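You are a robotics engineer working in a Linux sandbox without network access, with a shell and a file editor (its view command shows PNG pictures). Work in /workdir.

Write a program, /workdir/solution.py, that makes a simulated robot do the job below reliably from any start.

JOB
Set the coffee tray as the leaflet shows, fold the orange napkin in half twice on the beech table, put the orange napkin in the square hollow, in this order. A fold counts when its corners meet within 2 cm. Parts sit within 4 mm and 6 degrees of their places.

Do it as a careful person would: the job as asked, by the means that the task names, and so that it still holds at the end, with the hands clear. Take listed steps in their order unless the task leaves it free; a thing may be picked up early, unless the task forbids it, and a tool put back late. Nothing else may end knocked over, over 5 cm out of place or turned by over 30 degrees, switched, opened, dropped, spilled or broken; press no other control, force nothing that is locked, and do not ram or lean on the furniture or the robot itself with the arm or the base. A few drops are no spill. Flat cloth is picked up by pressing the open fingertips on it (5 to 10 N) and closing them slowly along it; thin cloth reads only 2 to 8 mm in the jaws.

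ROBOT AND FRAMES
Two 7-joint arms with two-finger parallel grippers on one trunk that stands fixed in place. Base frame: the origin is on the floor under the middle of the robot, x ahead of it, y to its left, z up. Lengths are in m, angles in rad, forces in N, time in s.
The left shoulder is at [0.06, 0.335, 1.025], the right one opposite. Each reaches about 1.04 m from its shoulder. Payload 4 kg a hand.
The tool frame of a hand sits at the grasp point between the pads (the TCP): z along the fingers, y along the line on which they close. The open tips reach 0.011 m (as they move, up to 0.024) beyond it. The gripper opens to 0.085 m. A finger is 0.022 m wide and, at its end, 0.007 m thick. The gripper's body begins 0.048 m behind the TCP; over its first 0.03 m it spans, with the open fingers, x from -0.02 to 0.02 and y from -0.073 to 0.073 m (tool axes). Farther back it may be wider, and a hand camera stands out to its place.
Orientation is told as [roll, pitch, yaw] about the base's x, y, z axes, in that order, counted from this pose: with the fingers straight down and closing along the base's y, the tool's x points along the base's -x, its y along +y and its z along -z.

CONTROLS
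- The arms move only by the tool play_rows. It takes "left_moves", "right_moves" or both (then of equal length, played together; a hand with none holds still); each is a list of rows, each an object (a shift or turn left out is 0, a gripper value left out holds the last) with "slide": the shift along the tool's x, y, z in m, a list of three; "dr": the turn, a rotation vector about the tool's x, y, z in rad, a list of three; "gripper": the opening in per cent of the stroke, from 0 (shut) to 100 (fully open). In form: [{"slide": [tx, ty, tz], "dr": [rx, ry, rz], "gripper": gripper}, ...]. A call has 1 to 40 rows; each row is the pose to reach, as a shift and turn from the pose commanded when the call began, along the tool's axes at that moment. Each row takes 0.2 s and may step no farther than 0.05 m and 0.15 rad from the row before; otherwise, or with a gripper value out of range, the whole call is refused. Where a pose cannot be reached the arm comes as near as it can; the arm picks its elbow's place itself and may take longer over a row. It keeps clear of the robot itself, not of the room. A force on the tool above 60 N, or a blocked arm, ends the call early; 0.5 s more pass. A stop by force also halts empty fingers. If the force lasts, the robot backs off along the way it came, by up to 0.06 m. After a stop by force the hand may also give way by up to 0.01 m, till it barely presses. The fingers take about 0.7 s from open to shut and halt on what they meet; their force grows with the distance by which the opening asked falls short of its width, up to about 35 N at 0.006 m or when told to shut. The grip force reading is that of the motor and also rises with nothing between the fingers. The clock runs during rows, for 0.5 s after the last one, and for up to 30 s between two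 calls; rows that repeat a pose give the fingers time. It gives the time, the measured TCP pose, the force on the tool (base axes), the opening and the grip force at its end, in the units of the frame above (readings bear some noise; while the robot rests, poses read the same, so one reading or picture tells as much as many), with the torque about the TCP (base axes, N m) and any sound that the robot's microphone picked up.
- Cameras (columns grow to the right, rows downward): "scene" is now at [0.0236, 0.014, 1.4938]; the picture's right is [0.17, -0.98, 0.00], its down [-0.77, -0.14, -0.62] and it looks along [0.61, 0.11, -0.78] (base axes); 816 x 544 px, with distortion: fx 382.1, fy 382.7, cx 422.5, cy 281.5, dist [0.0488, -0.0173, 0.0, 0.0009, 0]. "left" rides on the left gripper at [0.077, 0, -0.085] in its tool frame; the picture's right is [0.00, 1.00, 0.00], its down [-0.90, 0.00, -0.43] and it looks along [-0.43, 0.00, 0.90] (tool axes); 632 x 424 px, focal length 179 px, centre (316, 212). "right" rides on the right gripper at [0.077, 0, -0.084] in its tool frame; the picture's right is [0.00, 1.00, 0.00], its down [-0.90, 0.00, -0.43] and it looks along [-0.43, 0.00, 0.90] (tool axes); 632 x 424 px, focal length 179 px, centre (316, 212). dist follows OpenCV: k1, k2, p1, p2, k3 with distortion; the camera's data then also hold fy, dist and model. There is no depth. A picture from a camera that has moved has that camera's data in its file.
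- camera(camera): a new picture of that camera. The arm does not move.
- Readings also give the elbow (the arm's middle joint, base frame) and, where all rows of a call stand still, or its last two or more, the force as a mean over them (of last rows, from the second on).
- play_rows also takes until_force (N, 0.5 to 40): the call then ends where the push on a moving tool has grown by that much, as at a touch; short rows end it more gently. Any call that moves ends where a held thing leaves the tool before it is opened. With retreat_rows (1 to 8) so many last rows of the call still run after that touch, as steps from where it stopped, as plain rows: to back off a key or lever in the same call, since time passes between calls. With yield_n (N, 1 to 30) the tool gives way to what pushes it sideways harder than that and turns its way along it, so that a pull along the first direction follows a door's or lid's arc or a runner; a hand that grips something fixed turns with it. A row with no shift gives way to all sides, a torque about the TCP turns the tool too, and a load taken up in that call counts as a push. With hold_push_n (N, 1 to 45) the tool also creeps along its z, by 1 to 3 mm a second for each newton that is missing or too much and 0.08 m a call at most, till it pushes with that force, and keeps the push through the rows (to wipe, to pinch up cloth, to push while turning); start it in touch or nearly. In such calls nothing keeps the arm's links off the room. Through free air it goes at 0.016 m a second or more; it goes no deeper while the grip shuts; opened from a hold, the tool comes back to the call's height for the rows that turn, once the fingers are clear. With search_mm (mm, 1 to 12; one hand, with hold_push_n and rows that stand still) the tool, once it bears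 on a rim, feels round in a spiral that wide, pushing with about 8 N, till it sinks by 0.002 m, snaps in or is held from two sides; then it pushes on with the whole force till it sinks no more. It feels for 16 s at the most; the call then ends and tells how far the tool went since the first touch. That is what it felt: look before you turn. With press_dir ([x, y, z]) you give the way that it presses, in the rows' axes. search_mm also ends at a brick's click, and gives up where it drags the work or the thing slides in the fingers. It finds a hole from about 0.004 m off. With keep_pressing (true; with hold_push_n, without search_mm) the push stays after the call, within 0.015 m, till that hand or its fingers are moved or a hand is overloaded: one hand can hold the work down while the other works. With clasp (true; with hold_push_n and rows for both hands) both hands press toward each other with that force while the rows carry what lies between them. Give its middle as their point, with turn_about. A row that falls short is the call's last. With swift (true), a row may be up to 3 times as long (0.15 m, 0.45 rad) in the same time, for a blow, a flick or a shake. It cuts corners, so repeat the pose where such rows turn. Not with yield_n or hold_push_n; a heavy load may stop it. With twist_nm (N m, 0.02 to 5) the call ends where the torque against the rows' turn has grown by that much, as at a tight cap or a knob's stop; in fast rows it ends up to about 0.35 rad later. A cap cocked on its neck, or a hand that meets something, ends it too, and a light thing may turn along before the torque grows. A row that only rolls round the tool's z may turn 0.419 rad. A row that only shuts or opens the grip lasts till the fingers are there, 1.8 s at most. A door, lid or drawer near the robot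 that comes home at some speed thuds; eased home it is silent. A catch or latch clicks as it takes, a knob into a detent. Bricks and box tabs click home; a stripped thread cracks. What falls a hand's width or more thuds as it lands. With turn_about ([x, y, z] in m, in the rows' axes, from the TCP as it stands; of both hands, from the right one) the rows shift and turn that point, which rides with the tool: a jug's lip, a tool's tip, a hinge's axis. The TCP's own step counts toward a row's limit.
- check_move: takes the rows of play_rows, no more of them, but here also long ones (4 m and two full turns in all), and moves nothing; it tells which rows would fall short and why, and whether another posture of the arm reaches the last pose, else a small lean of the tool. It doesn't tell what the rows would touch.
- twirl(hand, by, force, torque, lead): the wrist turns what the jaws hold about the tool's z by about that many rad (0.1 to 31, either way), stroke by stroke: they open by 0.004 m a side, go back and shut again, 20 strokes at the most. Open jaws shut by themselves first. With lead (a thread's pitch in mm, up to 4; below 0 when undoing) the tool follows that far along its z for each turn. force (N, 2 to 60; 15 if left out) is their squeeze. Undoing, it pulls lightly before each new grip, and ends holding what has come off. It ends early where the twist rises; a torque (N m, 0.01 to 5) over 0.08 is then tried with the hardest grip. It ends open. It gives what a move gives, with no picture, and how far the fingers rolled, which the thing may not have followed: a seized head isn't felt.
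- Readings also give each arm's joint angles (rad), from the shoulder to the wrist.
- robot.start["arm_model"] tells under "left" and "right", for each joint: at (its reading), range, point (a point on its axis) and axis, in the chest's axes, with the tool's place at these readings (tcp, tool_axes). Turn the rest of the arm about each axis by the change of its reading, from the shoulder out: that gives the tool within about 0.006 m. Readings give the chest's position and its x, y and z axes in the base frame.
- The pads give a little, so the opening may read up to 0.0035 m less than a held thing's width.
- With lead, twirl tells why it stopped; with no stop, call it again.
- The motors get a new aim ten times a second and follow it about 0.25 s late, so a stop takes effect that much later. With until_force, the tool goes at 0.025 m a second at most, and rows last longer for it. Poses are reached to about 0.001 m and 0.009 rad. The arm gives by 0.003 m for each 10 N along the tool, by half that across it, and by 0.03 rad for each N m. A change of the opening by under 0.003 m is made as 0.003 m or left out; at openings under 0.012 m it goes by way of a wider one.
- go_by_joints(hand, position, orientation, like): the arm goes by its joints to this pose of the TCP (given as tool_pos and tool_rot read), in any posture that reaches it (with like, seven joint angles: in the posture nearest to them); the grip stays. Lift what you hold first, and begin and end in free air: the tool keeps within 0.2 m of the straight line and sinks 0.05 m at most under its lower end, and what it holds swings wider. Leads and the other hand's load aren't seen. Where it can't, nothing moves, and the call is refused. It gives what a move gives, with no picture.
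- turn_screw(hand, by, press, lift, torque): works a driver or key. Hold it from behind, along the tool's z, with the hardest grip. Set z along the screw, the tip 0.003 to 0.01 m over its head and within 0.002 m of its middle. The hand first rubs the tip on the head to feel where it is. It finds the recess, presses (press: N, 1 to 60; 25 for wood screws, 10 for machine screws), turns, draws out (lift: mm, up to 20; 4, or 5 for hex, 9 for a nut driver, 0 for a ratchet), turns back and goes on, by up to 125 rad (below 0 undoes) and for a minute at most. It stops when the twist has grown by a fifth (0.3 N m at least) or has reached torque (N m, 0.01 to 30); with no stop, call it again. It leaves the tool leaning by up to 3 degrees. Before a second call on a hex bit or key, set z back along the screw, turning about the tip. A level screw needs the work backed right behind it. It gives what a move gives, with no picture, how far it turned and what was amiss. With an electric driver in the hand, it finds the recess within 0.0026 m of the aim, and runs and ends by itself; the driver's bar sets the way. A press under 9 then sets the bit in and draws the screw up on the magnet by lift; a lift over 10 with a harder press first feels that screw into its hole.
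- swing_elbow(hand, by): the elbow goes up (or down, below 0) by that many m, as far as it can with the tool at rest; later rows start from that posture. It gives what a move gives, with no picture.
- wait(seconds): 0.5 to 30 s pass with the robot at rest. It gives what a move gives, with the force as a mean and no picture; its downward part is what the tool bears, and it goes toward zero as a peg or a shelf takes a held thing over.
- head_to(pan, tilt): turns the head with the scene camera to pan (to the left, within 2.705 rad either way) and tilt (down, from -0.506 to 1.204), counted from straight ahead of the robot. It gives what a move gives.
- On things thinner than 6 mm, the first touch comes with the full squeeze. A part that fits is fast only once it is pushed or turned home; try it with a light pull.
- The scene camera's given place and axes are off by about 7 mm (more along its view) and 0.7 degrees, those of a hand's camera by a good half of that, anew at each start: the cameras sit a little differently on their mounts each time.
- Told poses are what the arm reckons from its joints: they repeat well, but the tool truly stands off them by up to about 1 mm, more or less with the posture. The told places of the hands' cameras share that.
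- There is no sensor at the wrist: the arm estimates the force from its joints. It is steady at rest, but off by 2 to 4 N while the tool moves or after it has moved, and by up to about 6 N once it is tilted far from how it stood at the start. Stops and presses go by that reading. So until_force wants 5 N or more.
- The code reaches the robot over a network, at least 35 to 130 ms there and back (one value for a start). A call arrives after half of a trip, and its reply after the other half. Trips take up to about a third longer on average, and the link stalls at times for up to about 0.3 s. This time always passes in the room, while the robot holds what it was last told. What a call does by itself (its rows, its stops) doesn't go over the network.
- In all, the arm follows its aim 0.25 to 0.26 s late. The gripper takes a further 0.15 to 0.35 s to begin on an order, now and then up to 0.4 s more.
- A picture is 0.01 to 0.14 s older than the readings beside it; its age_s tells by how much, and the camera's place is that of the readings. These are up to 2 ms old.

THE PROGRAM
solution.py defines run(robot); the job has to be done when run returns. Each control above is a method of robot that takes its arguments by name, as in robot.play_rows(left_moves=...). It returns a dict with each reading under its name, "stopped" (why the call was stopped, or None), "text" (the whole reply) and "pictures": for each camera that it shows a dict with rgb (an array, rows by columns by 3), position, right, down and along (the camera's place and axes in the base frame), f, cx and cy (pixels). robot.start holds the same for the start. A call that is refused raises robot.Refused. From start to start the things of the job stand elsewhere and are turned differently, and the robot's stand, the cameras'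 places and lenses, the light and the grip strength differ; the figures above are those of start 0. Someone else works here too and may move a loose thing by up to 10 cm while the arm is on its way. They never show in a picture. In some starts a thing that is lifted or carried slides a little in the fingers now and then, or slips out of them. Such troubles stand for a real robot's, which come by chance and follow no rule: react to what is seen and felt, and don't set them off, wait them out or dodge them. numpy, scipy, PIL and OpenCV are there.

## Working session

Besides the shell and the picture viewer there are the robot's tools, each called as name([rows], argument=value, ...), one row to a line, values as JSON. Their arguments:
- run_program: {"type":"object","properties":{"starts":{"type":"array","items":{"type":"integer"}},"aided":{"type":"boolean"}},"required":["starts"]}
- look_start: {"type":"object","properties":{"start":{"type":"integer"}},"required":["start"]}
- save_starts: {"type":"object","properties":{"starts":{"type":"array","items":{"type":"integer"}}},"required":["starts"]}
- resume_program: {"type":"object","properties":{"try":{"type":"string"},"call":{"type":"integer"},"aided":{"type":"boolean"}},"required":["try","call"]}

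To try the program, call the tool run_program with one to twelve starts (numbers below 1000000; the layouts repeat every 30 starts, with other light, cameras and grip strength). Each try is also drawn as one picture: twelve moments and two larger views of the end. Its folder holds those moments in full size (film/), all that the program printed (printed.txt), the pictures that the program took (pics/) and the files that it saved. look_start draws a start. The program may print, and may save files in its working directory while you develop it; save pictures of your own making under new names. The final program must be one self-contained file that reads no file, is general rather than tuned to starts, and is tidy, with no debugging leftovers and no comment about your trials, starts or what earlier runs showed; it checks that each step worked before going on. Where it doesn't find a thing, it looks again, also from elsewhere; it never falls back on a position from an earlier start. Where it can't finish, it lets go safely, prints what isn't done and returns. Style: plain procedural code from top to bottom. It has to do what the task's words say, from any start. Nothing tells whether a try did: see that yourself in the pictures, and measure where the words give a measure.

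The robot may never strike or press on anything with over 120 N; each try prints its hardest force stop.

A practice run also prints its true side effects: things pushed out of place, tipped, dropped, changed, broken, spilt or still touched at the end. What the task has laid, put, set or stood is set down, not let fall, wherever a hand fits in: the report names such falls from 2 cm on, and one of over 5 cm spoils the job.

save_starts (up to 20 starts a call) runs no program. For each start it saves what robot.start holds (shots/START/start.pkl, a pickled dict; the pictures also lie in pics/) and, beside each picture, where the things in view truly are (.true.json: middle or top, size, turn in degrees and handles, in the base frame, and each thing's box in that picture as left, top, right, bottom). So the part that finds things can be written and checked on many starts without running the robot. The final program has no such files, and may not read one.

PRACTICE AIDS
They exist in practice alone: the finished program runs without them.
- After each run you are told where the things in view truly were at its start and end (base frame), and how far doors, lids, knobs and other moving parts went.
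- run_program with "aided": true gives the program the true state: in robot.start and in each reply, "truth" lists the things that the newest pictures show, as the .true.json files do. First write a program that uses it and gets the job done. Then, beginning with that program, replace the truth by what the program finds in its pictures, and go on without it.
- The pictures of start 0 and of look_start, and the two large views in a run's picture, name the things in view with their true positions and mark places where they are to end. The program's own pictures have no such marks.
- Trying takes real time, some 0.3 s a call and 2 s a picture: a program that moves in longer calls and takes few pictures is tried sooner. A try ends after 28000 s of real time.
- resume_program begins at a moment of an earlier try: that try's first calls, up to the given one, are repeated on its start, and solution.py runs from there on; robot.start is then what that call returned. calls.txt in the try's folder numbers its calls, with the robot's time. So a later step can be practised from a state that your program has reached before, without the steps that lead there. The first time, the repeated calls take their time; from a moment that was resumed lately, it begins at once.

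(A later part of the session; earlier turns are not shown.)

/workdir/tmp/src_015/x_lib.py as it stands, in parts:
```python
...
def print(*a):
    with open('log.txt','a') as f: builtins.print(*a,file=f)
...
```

```bash
cd /workdir && cat src/x7.py src/x9.py tmp/joblib.py src/z_dev.py; cat tmp/res.sh tmp/lg.sh tmp/fo.py tmp/fake.py
```

```text
TRACE = 'lift_by_tip lift_by_edge pinch stretch draw_out near_corners scoop turn_over fold_once fold_again put_napkin'.split()
V = {}
def true_corners(): return np.array([to_frame(c) for c in TRUTH['orange napkin']['own_corners']]) * 1000
def result(tag, *extra):
    c = true_corners()[world.get('order', [0, 1, 2, 3])]
    log('RESULT', tag, c[0].round().astype(int).tolist(), *[(a - b).round().astype(int).tolist() for a, b in ((c[1], c[0]), (c[2], c[3]), (c[3], c[0]))], 'max %d' % max(np.linalg.norm(a - b) for a in c for b in c), 'top %d' % (1000 * TRUTH['orange napkin']['top_z'] - 740), *extra)
def late(): return time.time() - T0 > 2300
def cycle():
    world.pop('order', None); clean = False; moves = ''
    for n in range(16):
        outline = see_napkin()
        corners = near_corners(outline)
        if corners and clean and lies_open(outline): break
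        if n == 15 or late(): log('RESULT spread failed', moves); return
        clean = False
        if corners: clean = turn_over(corners); moves += 'T'
        elif area_share(outline) < 0.25 and not moves.endswith('1'): lift_by_tip(outline); moves += '1'
        else: lift_by_edge(outline); moves += '2'
    log('RESULT spread', moves)
    c = true_corners(); near = np.argsort(c[:, 0]); tr, tl = sorted(near[:2], key=lambda i: c[i, 1]); br, bl = sorted(near[2:], key=lambda i: c[i, 1])
    world['order'] = [bl, tl, tr, br]
    ok = fold_once(corners)
    if not ok: log('RESULT fold1 failed'); draw_out(); return
    outline = napkin_outline([look(h) for h in HANDS]); result('fold1')
    ok = fold_again(outline)
    if holding(): log('RESULT fold2 failed'); draw_out(); return
    outline = see_folded(); look('right'); result('fold2', ok, V['short'], V['peak'])
    ok = put_napkin(outline)
    if holding(): log('RESULT put failed'); draw_out(); return
    outline = napkin_outline([look_at(placed(world['tray'], SQUARE_MIDDLE), 0.25)], 0.015); result('put', ok)
    return outline
def run(robot):
    world.clear()
    world.update(robot=robot, now=robot.start, axes=LEVEL, origin=TABLE_HEIGHT * UP, set={}, heap=np.zeros((0, 3)))
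    survey(); world['heap'] = np.zeros((0, 3)); k = layout(robot)
    for rep in range(6):
        V['short'] = [0.0, 0.005, 0.01][(k + rep) % 3]
        V['peak'] = [0.09, 0.115][(k // 3 + rep) % 2]
        outline = cycle()
        if time.time() - T0 > 2000: return
        if outline is not None and outline[:, 1].mean() < -0.15:
            c = corners_of(outline)[0]
            if not pinch(plan_pinch({'right': c[0] * 0.8 + c[2] * 0.2}, {'right': 0.8}), 0.025): return
            draw_out()


TRACE = 'lift_by_tip lift_by_edge pinch stretch draw_out near_corners turn_over fold_once fold_again put_napkin'.split()
V = {}
def true_corners(): return np.array([to_frame(c) for c in TRUTH['orange napkin']['own_corners']]) * 1000
def result(tag, *extra):
    c = true_corners()[world.get('order', [0, 1, 2, 3])]
    t = ' '.join(map(str, ('RESULT', tag, c[0].round().astype(int).tolist(), *[(a - b).round().astype(int).tolist() for a, b in ((c[1], c[0]), (c[2], c[3]), (c[3], c[0]))], 'max %d' % max(np.linalg.norm(a - b) for a in c for b in c), 'top %d' % (1000 * TRUTH['orange napkin']['top_z'] - 740), 'w%.1f/%.1f' % (1000 * width('left'), 1000 * width('right')), *extra)))
    log(t); print(t, file=open('/workdir/tmp/jobs.out', 'a'))
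def run(robot):
    jobs = open('/workdir/tmp/jobs.txt').read().strip().split('\n')
    open('/workdir/tmp/jobs.txt', 'w').write('\n'.join(jobs[1:]))
    name, call, code = jobs[0].split(' ', 2)
    print('==', os.getcwd()[14:], jobs[0], file=open('/workdir/tmp/jobs.out', 'a'))
    ws = []
    with open(f'/workdir/runs/{name}/worlds.pkl', 'rb') as fh:
        while True:
            try: ws.append(pickle.load(fh))
            except EOFError: break
    world.clear(); world.update(([w for w in ws if w[0] <= int(call) + 1] or ws[:1])[-1][2]); world.update(robot=robot, now=robot.start)
    exec(open('/workdir/tmp/joblib.py').read(), globals())
    exec(code, globals())
def say(*a): print(*a, file=open('/workdir/tmp/jobs.out', 'a'))
def corners_now(tag): say(tag, true_corners()[world['order']].round().astype(int).tolist(), 'w%.1f/%.1f' % (1000 * width('left'), 1000 * width('right')), 'top %d' % (1000 * TRUTH['orange napkin']['top_z'] - 740))
V['way'] = ((0.0, 0.165), (0.083, 0.15), (0.083, 0.135), (0.055, 0.11), (-0.052, 0.013))
def rest():
    abreast(*stance(), (0.17, 0.18), (-0.06, 0.18), (-0.06, 0.05), (0.12, 0.04), (0.16, 0.008)); corners_now('laid')
    ok = fold_again(napkin_outline([look(h) for h in HANDS])); outline = see_folded(); result('fold2', ok); corners_now('fold2')
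    if not ok: return
    ok = put_napkin(outline); result('put', ok); corners_now('put')
    look_at(placed(world['tray'], SQUARE_MIDDLE), 0.25)


# ---- practice only
import pickle, time, functools, traceback
np.set_printoptions(suppress=True, linewidth=250, precision=4)
REC = []; TRUTH = {}; DEPTH = [0]; T0 = time.time(); NPIC = [0]
NAMES={'holder':'copper cup holder','cup':'porcelain cup','dome':'copper dome','tumbler':'teal tumbler','dish':'brass sweet dish','sweet':'pink sweet','lid':'brass dish lid','tray':'walnut coffee tray','blue tray':'blue cup tray'}
def log(*a):
    with open('log.txt', 'a') as f: print(' ' * DEPTH[0], *a, file=f)
def brief(x):
    if isinstance(x, np.ndarray):
        if x.shape == (3, 3): return 'R(h%.2f t%.2f)' % (np.arctan2(x[1, 0], x[0, 0]), np.arccos(min(1, abs(x[2, 2]))))
        return str(x.round(4).tolist()) if x.size <= 12 else f'<{x.shape}>'
    if isinstance(x, dict): return '<view>' if 'rgb' in x else '{' + ', '.join(f'{k}:{brief(v)}' for k, v in x.items()) + '}'
    if isinstance(x, (list, tuple)): return '(' + ', '.join(brief(v) for v in x[:8]) + ')'
    if isinstance(x, (float, np.floating)): return '%.4f' % x
    return str(x)
class Spy:
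    def __init__(s, r): s.r = r; s.start = r.start; s.Refused = r.Refused; s.keep('start', {}, r.start)
    def keep(s, n, kw, out):
        o = dict(out); o['pictures'] = {c: {**p, 'rgb': cv2.imencode('.png', p['rgb'])[1]} for c, p in (out.get('pictures') or {}).items()}
        REC.append(1)
        with open('rec.pkl', 'ab') as f: pickle.dump((n, kw, o), f)
        for t in out.get('truth') or []:
            old = TRUTH.get(t['name']); TRUTH[t['name']] = t
            if t['name'] in NAMES.values() and 'origin' in world and (old is None or np.abs(np.subtract(old['centre'], t['centre'])).max() > 0.0005 or old['tilt'] != t['tilt']):
                log('   TRUE', t['name'], to_frame(t['centre'])[:2], 'foot %.3f' % (t['foot_top_z'][0] - 0.74), 'tilt', t['tilt'], 'yaw', t['yaw'])
            if 'napkin' in t['name'] and 'origin' in world and (old is None or np.abs(np.subtract(old['own_corners'], t['own_corners'])).max() > 0.002):
                log('   TRUE napkin', [(to_frame(c) * 1000).round().astype(int).tolist() for c in t['own_corners']], t.get('lies_open'), 'top %.3f' % (t['top_z'] - 0.74), {k: v for k, v in t.items() if k not in ('name','centre','corners','top_z','own_corners','lies_open','box')})
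    def __getattr__(s, n):
        def call(**kw):
            out = getattr(s.r, n)(**kw)
            if n == 'camera': log(f'#{len(REC)} cam', kw['camera'])
            elif n != 'wait' and 'clock' in out:
                hs = [h for h in HANDS if h + '_moves' in kw]; old = world['now']; world['now'] = out; txt = []
                for h in hs:
                    p, A = pose(h); world['now'] = old; p0, A0 = pose(h); world['now'] = out
                    miss = np.linalg.norm(p0 + A0 @ kw[h + '_moves'][-1].get('slide', [0, 0, 0]) - p)
                    txt.append(f"{h[0].upper()}{len(kw[h + '_moves'])} {(p * 1000).round(1).tolist()} {brief(A)} F{np.round(out[h + '_ft_force']).astype(int).tolist()} w{out[h + '_width'] * 1000:.1f}" + (f' MISS{miss * 1000:.0f}' if miss > 0.004 else ''))
                world['now'] = old
                extra = [l for l in out['text'].split('\n') if not l.startswith(('left_', 'right_', 'chest', 'head', 'clock')) and l.strip() and 'joints allow' not in l]
                log(f"#{len(REC)} t{out['clock']:.0f}/{time.time() - T0:.0f}", n if n != 'play_rows' else '', *txt, ' '.join(extra)[:260])
            s.keep(n, kw, out)
            return out
        return call
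def traced(f):
    @functools.wraps(f)
    def g(*a, **k):
        quiet = f.__name__.startswith(('find_', 'see_', 'plan_', 'relay', 'has_'))
        if not quiet: log('>', f.__name__, brief(a), brief(k) if k else '')
        world.pop('score', None); DEPTH[0] += 1
        if not quiet:
            with open('worlds.pkl', 'ab') as fh: pickle.dump((len(REC), f.__name__, {k: v for k, v in world.items() if k not in ('robot', 'now')}), fh)
        out = f(*a, **k); DEPTH[0] -= 1
        name = next((x for x in a if isinstance(x, str) and x in NAMES), None)
        log('<', f.__name__, name or '', brief(out), brief(world.pop('score', '')), brief(world[name]) if name in world and quiet else '')
        return out
    return g
for _n in 'find_table find_mount take_stock find_tray find_part set_part plan_carry relay_spot pick put_in_seat see_tray see_seat lower see_seated find_fallen search_for plan_righting has_slid'.split() + globals().get('TRACE', []):
    if _n in globals(): globals()[_n] = traced(globals()[_n])
import os
SIG = {(0.5321, 0.5318, 0.4581, -0.0395): 0, (0.4877, 0.4111, 0.3763, -0.0158): 1, (0.557, 0.4305, 0.4473, -0.1064): 2, (0.454, -0.07, 0.4972, -0.5646): 3, (0.4483, 0.4238, 0.5316, -0.1119): 4, (0.3026, 0.7392, 0.4592, -0.0259): 5, (0.5453, 0.4393, 0.536, -0.0886): 6, (0.4837, 0.3988, 0.3735, -0.0432): 7, (0.4726, 0.3909, 0.4577, -0.0445): 8, (0.4383, 0.4483, 0.5377, -0.0792): 9, (0.4758, 0.5836, 0.3759, -0.0078): 10, (0.436, 0.5259, 0.3764, 0.0143): 11, (0.4613, 0.4244, 0.376, 0.0011): 12, (0.4925, 0.3036, 0.5251, -0.1391): 13, (0.4586, 0.4407, 0.4561, -0.0567): 14, (0.4638, 0.4221, 0.376, -0.0069): 15, (0.4807, 0.533, 0.4547, -0.0653): 16, (0.4822, 0.4008, 0.3738, -0.0413): 17, (0.5636, 0.4211, 0.4557, -0.0604): 18, (0.541, 0.4205, 0.445, -0.1151): 19, (0.316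, 0.7266, 0.4545, -0.0708): 20, (0.5723, 0.4314, 0.3749, -0.0295): 21, (0.456, 0.2956, 0.4529, -0.0807): 22, (0.4974, 0.4645, 0.4567, -0.0538): 23, (0.4939, 0.4715, 0.4508, -0.0891): 24, (0.3042, 0.7347, 0.4524, -0.0825): 25, (0.4972, 0.5655, 0.3755, 0.0183): 26, (0.5086, 0.3667, 0.3749, -0.0309): 27, (0.5183, 0.4683, 0.3761, -0.0107): 28, (0.4942, 0.4519, 0.3751, -0.0297): 29}
def layout(robot): return SIG[min(SIG, key=lambda k: np.abs(np.subtract(k, list(robot.start['left_tool_pos'][:2]) + list(robot.start['right_tool_pos'][:2]))).sum())]
_run = run
def run(robot):
    log(os.getcwd(), layout(robot))
    try: _run(Spy(robot))
    except Exception: log(traceback.format_exc()); print(traceback.format_exc()[-600:])
    print('real', round(time.time() - T0), 'clock', world['now']['clock'])
for d in $(ls -d runs/$1_start* | sort -V); do echo "== ${d#runs/}"; awk '/^ *#[0-9]+/{match($0,/#[0-9]+/); k=substr($0,RSTART,RLENGTH)} /RESULT|Error/{print k, $0}' $d/log.txt | sed 's/  *RESULT//' | cut -c1-150; done
awk -v a=$3 -v b=$4 '/^ *#[0-9]+/{match($0,/#[0-9]+/); k=substr($0,RSTART+1,RLENGTH-1)+0} k>=a&&k<=b' runs/$1_start$2/log.txt | grep -v " cam " | cut -c1-${5:-200}
import re,sys,glob,numpy as np
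for d in sorted(glob.glob(f'/workdir/runs/{sys.argv[1]}_start*'),key=lambda d:int(d.split('start')[1])):
    on=False;order=None;last=None;call=''
    for l in open(d+'/log.txt'):
        m=re.match(r' *#(\d+) t',l)
        if m: call='#'+m.group(1)+' '+' '.join(f'{a}{b}' for a,b in re.findall(r' ([LR]\d+) .*?( w[\d.]+)',l))
        if 'TRUE napkin' in l:
            last=np.array(eval(l[l.index('[['):l.index(']]')+2]))
            if on and len(sys.argv)>2 and not re.search(sys.argv[2],call): continue
            if on: print('   ',call.ljust(26),last[order].tolist())
        if '> fold_again' in l:
            on=True; order=np.argsort(-last[:,1]); print(d[14:].ljust(30),last[order].tolist())
        if 'RESULT fold2' in l: print('    ',l.strip()[-24:])
        if 'RESULT put' in l: on=False
# dry run of the cloth code on a stand-in robot that replays pictures of an earlier try
exec(open('/workdir/tmp/strip.py').read().split("if __name__")[0])
run=load_run(sys.argv[1]); G=groups(run)
V=dict(short=0.005,peak=0.11)
def log(*a): print(*a)
class Fake:
    def play_rows(s,**kw):
        now=dict(world['now'])
        for h in HANDS:
            if h+'_moves' not in kw: continue
            rows=kw[h+'_moves']; assert 1<=len(rows)<=40; last=(np.zeros(3),np.eye(3))
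            for r in rows:
                cur=np.array(r.get('slide',[0,0,0.])),turn(r.get('dr',[0,0,0.])); assert np.linalg.norm(cur[0]-last[0])<=0.05 and Rotation.from_matrix(last[1].T@cur[1]).magnitude()<=0.15; last=cur
                if 'gripper' in r: assert 0<=r['gripper']<=100; now[h+'_width']=max(0.0025,r['gripper']*STROKE/100)
            A=Rotation.from_euler('xyz',now[h+'_tool_rot']).as_matrix()@np.diag([-1.,1,-1])
            now[h+'_tool_pos']=np.array(now[h+'_tool_pos'])+A@last[0]; now[h+'_tool_rot']=Rotation.from_matrix(A@last[1]@np.diag([-1.,1,-1])).as_euler('xyz')
        now['stopped']=None; world['now']=now
        if VERB: print('   ',*[f"{h[0]} {(fingertips(h)*1e3).round().astype(int)} h{heading_of(pose(h)[1][:,0]):.1f} z{pose(h)[1][:2,2].round(2)} {'' if reaches(h,*pose(h)) else 'FAR'}" for h in HANDS if h+'_moves' in kw])
        return now
def at(k):
    g=min(G,key=lambda g:abs(g[0]-k)); restore(run,max(g[-1],40)); W=[view_at(run,j) for j in g]; world['now']=run[0][g[-1]-1][2]; world['robot']=Fake(); world['heap']=np.zeros((0,3))
    globals()['look']=lambda h:W[0]
    return napkin_outline(W)
VERB=0
exec(sys.argv[2])
```

```bash
cd /workdir && sh tmp/res.sh 025; cat tmp/jt.py tmp/strip.py tmp/strip2.py tmp/top.py tmp/raw.py
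```

```text
== 025_start0
#161 spread 122TT
#170 fold1 [42, 130, 1] [-11, -9, 0] [-6, -8, 0] [-5, -297, 0] max 305 top 27
#187 fold2 [-15, -183, 4] [-3, 12, -3] [-11, -10, 5] [8, 18, -33] max 38 top 28 True 0.0 0.09
#198 put [94, -372, 21] [0, 7, -4] [-65, -69, 0] [57, 75, -12] max 94 top 24 True
#249 spread failed 2
== 025_start1
#100 spread 12T
#113 fold1 [96, 124, 1] [-82, -26, 0] [-19, -33, 0] [-42, -291, 0] max 330 top 24
#130 fold2 [35, -131, 22] [-54, -87, -26] [-3, -38, -17] [-47, -25, -28] max 105 top 32 True 0.005 0.09
#141 put [181, -242, 9] [-81, -154, 0] [-26, -125, 3] [-70, 1, 0] max 174 top 57 True
#215 spread failed 21
== 025_start5
#258 spread failed 1222T2T222
== 025_start6
#164 spread 12222T
#177 fold1 [46, 123, 6] [-10, -25, -4] [18, -14, -3] [-2, -295, -2] max 309 top 33
#194 fold2 [-25, -183, -5] [42, 94, 7] [14, -18, 10] [7, 12, -18] max 103 top 27 True 0.0 0.09
#205 put [83, -360, 29] [45, 90, -19] [6, -26, 0] [7, 15, -20] max 105 top 45 True
== 025_start8
#120 spread 122T
#129 fold1 [37, 121, 1] [-4, -12, 0] [-4, -7, 0] [-1, -297, 0] max 304 top 24
#146 fold2 [-5, -175, 20] [-18, 23, -7] [-3, -9, 3] [-9, -10, -42] max 53 top 35 True 0.01 0.09
#157 put [101, -367, 23] [-10, 20, -1] [-7, -10, 0] [-4, 1, -14] max 31 top 35 True
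#225 spread failed 22
== 025_start10
#153 spread 122TT
#162 fold1 [37, 119, 1] [-4, -2, 0] [1, 3, 3] [-7, -295, 4] max 295 top 23
#179 fold2 [-9, -166, 23] [-11, -21, -19] [-1, 1, 8] [-10, -22, -30] max 38 top 23 True 0.005 0.115
#190 put [99, -351, 23] [-11, -27, -8] [0, 1, 1] [-11, -26, -12] max 30 top 25 True
#262 spread failed 22
== 025_start11
#100 spread 12T
#109 fold1 [37, 122, 1] [-5, -8, 3] [-7, -3, -1] [-1, -298, 1] max 301 top 22
#126 fold2 [-10, -169, 16] [1, 7, -10] [-1, -10, 2] [6, -3, -43] max 43 top 19 True 0.01 0.115
#137 put [99, -363, 28] [-1, 4, -7] [2, -11, 3] [-10, -5, -19] max 23 top 28 True
#232 spread failed 22T
== 025_start13
#155 spread 1222T
#164 fold1 [32, 107, 1] [-2, 2, 4] [1, 4, -1] [0, -296, 8] max 298 top 23
#181 fold2 [-13, -193, 12] [2, -3, -13] [-1, 1, 2] [-8, -8, -42] max 43 top 20 True 0.005 0.09
#192 put [102, -368, 35] [-1, -3, -8] [0, 0, 1] [-11, -6, -19] max 22 top 35 True
== 025_start14
#127 spread 122T
#136 fold1 [30, 110, 1] [3, 3, 0] [-8, 5, -2] [10, -294, 6] max 297 top 24
#153 fold2 [-11, -185, 13] [10, -3, -8] [1, 3, 1] [-1, 3, -38] max 38 top 19 True 0.01 0.09
#156 put failed
#224 spread failed 12
== 025_start19
#232 spread failed 122TT2222
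== 025_start22
#171 spread 12222T
#180 fold1 [40, 117, 1] [11, 8, 2] [-3, 13, -3] [-6, -296, 3] max 304 top 25
#197 fold2 [-13, -168, 21] [3, -6, -8] [2, 11, 2] [-3, -16, -47] max 49 top 23 True 0.005 0.115
#208 put [86, -354, 23] [4, -1, -6] [-2, 7, -3] [-15, -11, -9] max 22 top 33 True
== 025_start26
#195 spread 12222TT
#204 fold1 [28, 112, 2] [11, -14, 12] [-2, -1, 8] [6, -298, -1] max 299 top 22
#221 fold2 [-11, -180, 14] [7, 18, -12] [-23, 1, 11] [9, -17, -41] max 45 top 18 True 0.01 0.09
#232 put [95, -359, 32] [9, 14, -14] [-19, -1, 31] [11, -15, -23] max 40 top 40 True
exec(open('/workdir/tmp/dev.py').read())
for s in sys.argv[2:]:
    s,*ks=s.split(':'); run=load_run(f'{sys.argv[1]}_start{s}')
    for k in map(int,ks):
        o=run[0][k][2]
        if 'left_joint angles' in o: print(s,k,'L',np.round(o['left_joint angles'],2).tolist(),np.round(o['left_elbow'],2).tolist(),'R',np.round(o['right_joint angles'],2).tolist(),np.round(o['right_elbow'],2).tolist())
exec(open('/workdir/tmp/dev.py').read())
def top(V,res,z=0.003,x0=-0.04,x1=0.42,y0=-0.23,y1=0.27):
    P=grid(np.arange(x1,x0,-res),np.arange(y1,y0,-res),[z])[:,:,0]; im=0;W=1e-6
    for v in V:
        px=project(v,P); w=(unit(v['position']-P)[...,2]**12*sample(v['free'],px))[...,None]; im=im+w*sample(v['rgb'],px); W=W+w
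    return np.clip(im/W,0,255).astype(np.uint8)[...,::-1].copy(),lambda p:(int(round((y1-p[1])/res)),int(round((x1-p[0])/res)))
def groups(run,first=29):
    G=[]
    for k in cams(run):
        if k<first or run[0][k][1]['camera']=='scene': continue
        if G and k-G[-1][-1]==2: G[-1].append(k)
        else: G.append([k])
    return G
def tile(run,g,nxt,res,tag,line=True,**kw):
    restore(run,max(g[-1],40)); V=[view_at(run,k) for k in g]; im,px=top(V,res,**kw)
    if line:
        for p in napkin_outline(V)[::3]: cv2.circle(im,px(p),0,(0,255,0))
    t=truth_at(run,g[-1]).get('orange napkin')
    for i,c in enumerate(t['own_corners'] if t else []): cv2.circle(im,px(to_frame(c)),3,[(255,0,0),(255,255,255)][i%2],1)
    for k in range(g[-1],nxt):
        n,kw,o=run[0][k]
        if 'hold_push_n' in kw:
            for h in HANDS:
                if h+'_moves' in kw:
                    world['now']=o; p,A=pose(h); p=p+0.024*A[:,2]
                    cv2.line(im,px(p-0.02*A[:,1]),px(p+0.02*A[:,1]),(0,0,0),1); cv2.putText(im,'%.1f'%(run[0][min(k+1,len(run[0])-1)][2].get(h+'_width',0)*1000),px(p+[0.02,-0.015,0]),0,0.35,(255,255,0))
    cv2.putText(im,f'{tag}#{g[0]}',(2,10),0,0.38,(0,0,0)); return im
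if __name__=='__main__':
    n=int(sys.argv[2]); res=0.5*n/1700; T=[]
    for s in sys.argv[3:]:
        s,*sel=s.split(':'); run=load_run(f'{sys.argv[1]}_start{s}'); G=groups(run)
        for i,g in enumerate(G):
            if sel and not int(sel[0])<=g[0]<=int(sel[-1]): continue
            T.append(tile(run,g,G[i+1][0] if i+1<len(G) else len(run[0]),res,s,n>6))
    sheet(T,n,'/workdir/tmp/a.jpg')
exec(open('/workdir/tmp/strip.py').read().split("if __name__")[0])
n=int(sys.argv[2]); res=0.42*n/1700; T=[]
for s in sys.argv[3:]:
    s,*sel=s.split(':'); run=load_run(f'{sys.argv[1]}_start{s}'); G=groups(run)
    for i,g in enumerate(G):
        nxt=G[i+1][0] if i+1<len(G) else len(run[0])
        if sel and not int(sel[0])<=g[0]<=int(sel[-1]): continue
        if any('hold_push_n' in run[0][k][1] for k in range(g[-1],nxt)): T.append(tile(run,g,nxt,res,s,False,x0=-0.01,x1=0.39,y0=-0.19,y1=0.23))
sheet(T,n,'/workdir/tmp/a.jpg')
exec(open('/workdir/tmp/strip.py').read().split("if __name__")[0])
n=int(sys.argv[1]); x0,x1,y0,y1=map(float,sys.argv[2].split(',')); res=(y1-y0)*n/1600; T=[]
for s in sys.argv[3:]:
    d,*ks=s.split(':'); run=load_run(d if '_' in d else d+'*')
    for k in ks:
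        k=min(cams(run),key=lambda j:abs(j-int(k))); g=[j for j in cams(run) if abs(j-k)<=2]; restore(run,k)
        im,px=top([view_at(run,j) for j in g],res,0.004 if y1>-0.1 else 0.013,x0,x1,y0,y1)
        for x in np.arange(0,x1,0.05):
            for y in np.arange(-0.4,0.3,0.05): cv2.drawMarker(im,px((x,y)),(0,0,0),0,5)
        t=truth_at(run,g[-1]).get('orange napkin')
        for i,c in enumerate(t['own_corners'] if t else []): cv2.circle(im,px(to_frame(c)),3,[(255,0,0),(255,255,255)][i%2],1)
        cv2.putText(im,f'{d}#{k}',(2,12),0,0.45,(0,0,0)); T.append(im)
sheet(T,n,'/workdir/tmp/a.jpg')
exec(open('/workdir/tmp/dev.py').read())
T=[]
for s in sys.argv[3:]:
    s,*ks=s.split(':'); run=load_run(f'{sys.argv[1]}_start{s}')
    for k in ks:
        k=min(cams(run),key=lambda j:abs(j-int(k))); r=run[0][k]; im=cv2.resize(cv2.imdecode(r[2]['pictures'][r[1]['camera']]['rgb'],1)[...,::-1],(632,424)); cv2.putText(im,f"{s}#{k} {r[1]['camera']}",(3,14),0,0.5,(255,255,255)); T.append(im)
sheet(T,int(sys.argv[2]),'/workdir/tmp/a.jpg')
```

```bash
cd /workdir && cat tmp/dev.py; cat > tmp/jr.py <<'E'
import pickle,glob,sys,numpy as np
np.set_printoptions(suppress=True,precision=2,linewidth=200)
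for d in sorted(glob.glob(f'/workdir/runs/{sys.argv[1]}_start*')):
    J={'left':[],'right':[]}
    with open(d+'/rec.pkl','rb') as f:
        while True:
            try: n,kw,o=pickle.load(f)
            except EOFError: break
            for h in J:
                if h+'_joint angles' in o: J[h].append(o[h+'_joint angles'])
    for h in J:
        a=np.array(J[h]); print(d[14:].ljust(12),h[0],a[0],a[40:].min(0),a[40:].max(0))
E
python3 tmp/jr.py 025; python3 tmp/jr.py 012
```

```text
import glob,pickle,time,sys
for f in sorted(glob.glob('/workdir/src/[a-w]_*.py')): exec(compile(open(f).read(),f,'exec'))
np.set_printoptions(suppress=True,linewidth=200,precision=4)
def load9(s):
    p=pickle.load(open(f'/workdir/runs/009_start{s}/pics.pkl','rb')); world.update(axes=np.eye(3),origin=np.array([0,0,0.74])); V={}; th={}
    for n,q in p.items():
        world['now']=q['state']; V[n]=make_view(n[:-1],q); th.update({t['name']:t for t in q['truth']})
    for h in HANDS:
        v0=V[h+'0']; A=v0['axes'].T@v0['tool'][1]; b=v0['axes'].T@(v0['tool'][0]-v0['position'])
        for n,v in V.items():
            if n.startswith(h): v['tool']=v['position']+v['axes']@b,v['axes']@A
    return V,th
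import json
def load_shot(s):
    st=pickle.load(open(f'/workdir/shots/{s}/start.pkl','rb')); world.update(axes=np.eye(3),origin=np.array([0,0,0.74]),now=st); th={}
    for f in glob.glob(f'/workdir/shots/{s}/pics/*.true.json'): th.update({t['name']:t for t in json.load(open(f))['things']})
    return {c:make_view(c,p) for c,p in st['pictures'].items()},th
NAMES={'holder':'copper cup holder','cup':'porcelain cup','dome':'copper dome','tumbler':'teal tumbler','dish':'brass sweet dish','sweet':'pink sweet','lid':'brass dish lid','tray':'walnut coffee tray','blue tray':'blue cup tray'}
def draw(view,pts,centre,half=45,zoom=4):
    c=project(view,centre); M=np.array([[zoom,0,-zoom*(c[0]-half)],[0,zoom,-zoom*(c[1]-half)]],float)
    im=cv2.warpAffine(view['rgb'][...,::-1].copy(),M,(int(2*half*zoom),)*2,flags=cv2.INTER_CUBIC)
    for p in project(view,pts): cv2.circle(im,tuple(np.clip(M@[*p,1],-9999,9999).round().astype(int).tolist()),0,(0,255,0),-1)
    return im
def sheet(tiles,n,f='/workdir/tmp/a.png'):
    tiles=list(tiles)
    while len(tiles)%n: tiles.append(tiles[0]*0)
    cv2.imwrite(f,np.vstack([np.hstack(tiles[i:i+n]) for i in range(0,len(tiles),n)]))
def yaw(R): return round(np.degrees(np.arctan2(R[1,0],R[0,0])),1)
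def loads(f):
    out=[]
    with open(f,'rb') as fh:
        while True:
            try: out.append(pickle.load(fh))
            except EOFError: return out
def load_run(d):
    d=glob.glob(f'/workdir/runs/{d}')[0]
    return loads(d+'/rec.pkl'),loads(d+'/worlds.pkl')
def restore(run,k):
    rec,ws=run; w=([w for w in ws if w[0]<=k] or ws[:1])[-1][2]
    world.clear(); world.update(pickle.loads(pickle.dumps(w))); world['now']=[r[2] for r in rec[:k+1] if 'left_tool_pos' in r[2]][-1]
def truth_at(run,k):
    th={}
    for r in run[0][:k+1]: th.update({t['name']:t for t in r[2].get('truth') or []})
    return th
def view_at(run,k,cal=True):
    rec=run[0]; c=rec[k][1]['camera']; p=dict(rec[k][2]['pictures'][c]); p['rgb']=cv2.imdecode(p['rgb'],1)
    old=world.get('now'); world['now']=[r[2] for r in rec[:k+1] if 'left_tool_pos' in r[2]][-1]
    v=make_view(c,p); world['now']=old
    return prepared(remounted(v,world['mount'].get(c,np.zeros(6)))) if cal else v
def cams(run): return [k for k,r in enumerate(run[0]) if r[0]=='camera']
025_start0   l [ 0.01  0.58  0.73  1.31 -0.38  1.39 -2.43] [-0.86  0.3  -1.11  0.4  -0.66 -0.89 -2.13] [1.23 1.44 0.58 2.43 0.21 1.6  1.91]
025_start0   r [ 0.49  0.49 -0.22  1.4   0.11  1.26  2.42] [-0.86  0.29 -0.98  0.37 -0.63 -1.16 -2.22] [1.63 1.49 0.68 2.45 1.18 1.59 1.86]
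025_start1   l [ 0.24  0.32  0.61  1.43 -0.18  1.45 -2.77] [-0.67  0.28 -0.85  0.03 -0.72 -1.15 -2.07] [0.95 1.42 0.61 2.46 0.28 1.84 2.08]
025_start1   r [ 0.76  0.33 -0.03  1.4   0.01  1.42  2.35] [-0.73  0.31 -1.18  0.37 -1.19 -0.98 -2.22] [1.64 1.4  0.7  2.45 1.18 1.45 1.82]
025_start10  l [-0.13  0.48  0.69  1.35 -0.31  1.41 -2.33] [-1.08  0.41 -2.59  0.35 -1.83 -2.05 -1.61] [0.74 1.84 0.7  2.53 0.17 1.57 3.06]
025_start10  r [ 0.8   0.34  0.01  1.36 -0.    1.44  2.35] [-0.6   0.6  -0.87  0.37 -0.89 -1.04 -2.24] [1.63 1.49 0.82 2.27 0.76 1.55 2.31]
025_start11  l [ 0.    0.3   0.68  1.43 -0.18  1.48 -2.47] [-0.85  0.31 -0.96  0.32 -0.62 -0.88 -2.17] [1.27 1.37 0.65 2.48 0.31 1.56 1.77]
025_start11  r [ 0.83  0.38  0.01  1.36 -0.    1.4   2.31] [-0.79  0.54 -0.98  0.38 -0.67 -1.13 -2.23] [1.63 1.39 0.76 2.38 0.97 1.5  1.72]
025_start13  l [-0.66  0.57 -1.23  1.44  0.53  1.5   2.59] [-0.7   0.27 -1.1   0.02 -0.82 -1.02 -2.1 ] [1.11 1.44 0.73 2.36 0.31 1.79 1.78]
025_start13  r [-0.01  0.59 -0.7   1.33  0.38  1.35  2.46] [-0.75  0.48 -0.99  0.43 -0.29 -1.17 -2.05] [1.27 1.35 0.64 2.52 1.7  1.4  2.18]
025_start14  l [ 0.43  0.37  0.98  1.64 -0.31  1.31 -2.54] [-0.82  0.37 -1.12  0.41 -0.71 -1.05 -1.87] [0.84 1.44 0.67 2.4  0.47 1.67 2.04]
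025_start14  r [ 0.45  0.45 -0.25  1.39  0.11  1.31  2.45] [-1.18  0.48 -1.51  0.36 -0.97 -1.09 -2.53] [1.49 1.56 0.67 2.5  1.35 1.43 1.93]
025_start19  l [ 0.17  0.48  0.58  1.36 -0.26  1.38 -2.73] [-0.64  0.37 -0.99  0.39 -0.48  0.18  0.41] [ 0.03  1.45 -0.14  2.1   0.12  1.54  1.92]
025_start19  r [ 0.12  0.38 -0.57  1.45  0.2   1.37  2.44] [-0.03  0.45 -0.62  0.4  -0.53 -0.12  0.33] [0.78 1.4  0.04 1.97 0.14 1.39 2.23]
025_start22  l [-0.69  0.4  -1.13  1.5   0.36  1.48  2.69] [-0.58  0.28 -0.88  0.33 -0.66 -1.   -2.03] [1.1  1.38 0.6  2.38 0.22 1.7  1.8 ]
025_start22  r [ 0.32  0.41 -0.38  1.39  0.15  1.36  2.45] [-0.78  0.45 -1.17  0.35 -0.57 -1.1  -2.21] [1.29 1.35 0.64 2.52 1.74 1.41 2.26]
025_start26  l [-0.09  0.5   0.69  1.27 -0.31  1.47 -2.39] [-1.03  0.4  -2.2   0.29 -1.77 -2.05 -1.61] [0.77 1.72 0.74 2.53 0.05 1.57 2.39]
025_start26  r [ 0.83  0.42 -0.01  1.47  0.    1.25  2.31] [-0.6   0.6  -0.87  0.39 -0.83 -1.05 -2.29] [1.6  1.4  0.77 2.29 0.85 1.52 2.25]
025_start5   l [-0.7   0.46  0.52  1.49 -0.23  1.25 -1.9 ] [-0.86  0.36 -1.28  0.38 -0.52 -0.19  0.24] [ 0.22  1.44 -0.03  2.15  0.33  1.62  2.04]
025_start5   r [ 0.53  0.52 -0.2   1.38  0.1   1.25  2.41] [ 0.03  0.3  -0.55  0.32 -0.67  0.15  0.29] [0.94 1.37 0.59 1.92 0.14 1.49 2.31]
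025_start6   l [ 0.16  0.55  0.63  1.43 -0.33  1.27 -2.64] [-0.77  0.29 -0.98  0.43 -0.71 -1.06 -1.94] [1.1  1.46 0.67 2.45 0.03 1.6  2.17]
025_start6   r [ 0.18  0.62 -0.56  1.18  0.32  1.42  2.44] [-0.48  0.42 -1.24  0.35 -0.74 -1.16 -2.62] [1.45 1.49 1.06 2.42 2.68 1.48 1.85]
025_start8   l [ 0.68  0.43  1.25  1.53 -0.41  1.48 -2.56] [-0.87  0.29 -0.93  0.35 -0.96 -0.89 -2.  ] [1.34 1.41 0.77 2.47 0.1  1.56 2.22]
025_start8   r [ 0.53  0.47 -0.15  1.39  0.07  1.28  2.46] [-0.83  0.53 -1.01  0.41 -0.83 -1.18 -2.23] [1.62 1.46 0.76 2.39 0.98 1.45 2.12]
012_start0   l [ 0.01  0.58  0.73  1.31 -0.38  1.39 -2.43] [-0.36  0.27 -0.08  0.52 -0.81  0.93 -2.05] [0.72 1.25 1.06 1.73 0.06 1.56 0.88]
012_start0   r [ 0.49  0.49 -0.22  1.4   0.11  1.26  2.42] [ 0.13  0.31 -0.35  0.54 -2.82 -0.87 -1.44] [1.19 1.42 1.8  2.   0.48 1.66 2.07]
012_start1   l [ 0.24  0.32  0.61  1.43 -0.18  1.45 -2.77] [-1.22  0.28 -1.31  0.53 -0.07 -0.94 -1.03] [0.74 1.29 0.36 2.01 1.13 1.6  2.25]
012_start1   r [ 0.76  0.33 -0.03  1.4   0.01  1.42  2.35] [ 0.07  0.35 -0.64  0.58 -0.98 -0.93 -0.01] [ 1.19  1.26  1.3   1.95 -0.07  1.44  2.44]
012_start11  l [ 0.    0.3   0.68  1.43 -0.18  1.48 -2.47] [-0.52  0.28 -0.12  0.47 -0.64  0.8  -0.56] [0.67 1.23 0.84 1.72 0.1  1.51 0.78]
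012_start11  r [ 0.83  0.38  0.01  1.36 -0.    1.4   2.31] [-0.2   0.28  0.02  0.46 -0.69  0.72 -0.43] [ 0.93  1.27  0.95  1.74 -0.02  1.45  0.99]
012_start15  l [ 0.52  0.35  1.07  1.5  -0.31  1.48 -2.59] [-0.28  0.27 -0.09  0.3  -0.79  0.56 -0.43] [ 0.69  1.27  0.99  1.73 -0.09  1.68  0.84]
012_start15  r [ 0.8   0.34  0.01  1.39 -0.01  1.41  2.35] [ 0.03  0.3   0.26  0.54 -0.7   0.85 -0.11] [ 1.18  1.24  0.95  1.73 -0.31  1.42  1.15]
012_start16  l [ 0.03  0.43  0.78  1.31 -0.3   1.52 -2.43] [-0.35  0.27  0.03  0.59 -0.34  0.98 -0.39] [ 0.58  1.15  0.5   1.71 -0.03  1.48  0.63]
012_start16  r [ 0.76  0.4   0.28  1.33 -0.11  1.42  2.65] [ 0.2   0.4   0.56  0.58 -0.85  0.95  0.03] [ 0.94  1.26  1.1   1.74 -0.54  1.4   1.22]
012_start2   l [ 0.09  0.54  0.48  1.38 -0.25  1.28 -2.73] [-0.62  0.27 -0.84  0.55 -1.01 -0.59 -1.45] [0.87 1.22 0.89 1.87 0.3  1.45 0.8 ]
012_start2   r [ 0.24  0.36 -0.42  1.4   0.15  1.41  2.49] [-0.2   0.28 -0.17  0.55 -2.87 -1.36 -0.22] [1.45 2.07 2.27 2.39 0.26 1.75 3.07]
012_start4   l [ 0.6   0.36  1.18  1.6  -0.33  1.41 -2.53] [-0.21  0.27  0.1   0.56 -0.81  0.81 -0.34] [ 1.04  1.26  1.07  1.74 -0.08  1.45  0.88]
012_start4   r [ 0.14  0.59 -0.52  1.26  0.28  1.36  2.5 ] [-0.4   0.28 -0.58  0.51 -1.34 -0.87 -1.82] [1.25 1.26 0.91 1.98 1.01 1.42 1.46]
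012_start7   l [ 0.45  0.35  0.89  1.43 -0.27  1.49 -2.71] [-0.36  0.27 -0.05  0.58 -0.93  0.77 -1.65] [0.57 1.22 0.54 1.8  0.05 1.49 0.64]
012_start7   r [ 0.62  0.28 -0.16  1.42  0.04  1.45  2.36] [-0.51  0.28 -0.3   0.49 -0.56  0.17 -0.29] [1.06 1.26 0.78 1.74 0.25 1.43 0.99]
012_start8   l [ 0.68  0.43  1.25  1.53 -0.41  1.48 -2.56] [-0.13  0.28  0.28  0.18 -0.89  0.77 -0.41] [ 0.75  1.27  1.18  1.73 -0.22  1.62  0.94]
012_start8   r [ 0.53  0.47 -0.15  1.39  0.07  1.28  2.46] [-0.28  0.28 -0.05  0.44 -0.56  0.68 -0.14] [0.83 1.22 0.78 1.72 0.04 1.45 0.92]
012_start9   l [ 0.55  0.35  1.19  1.62 -0.33  1.39 -2.46] [-1.18  0.28 -1.89  0.59 -2.69 -1.64 -1.14] [1.54 1.56 1.58 1.93 0.34 1.61 3.08]
012_start9   r [ 0.26  0.62 -0.42  1.15  0.24  1.42  2.49] [-0.66  0.28 -0.46  0.49 -0.33  0.54 -0.28] [0.63 1.22 0.48 1.88 0.38 1.42 0.87]
```

```bash
cd /workdir && python3 tmp/strip2.py 025 6 5 19 26:0:196 22:0:172 && echo ok
```

```text
ok
```

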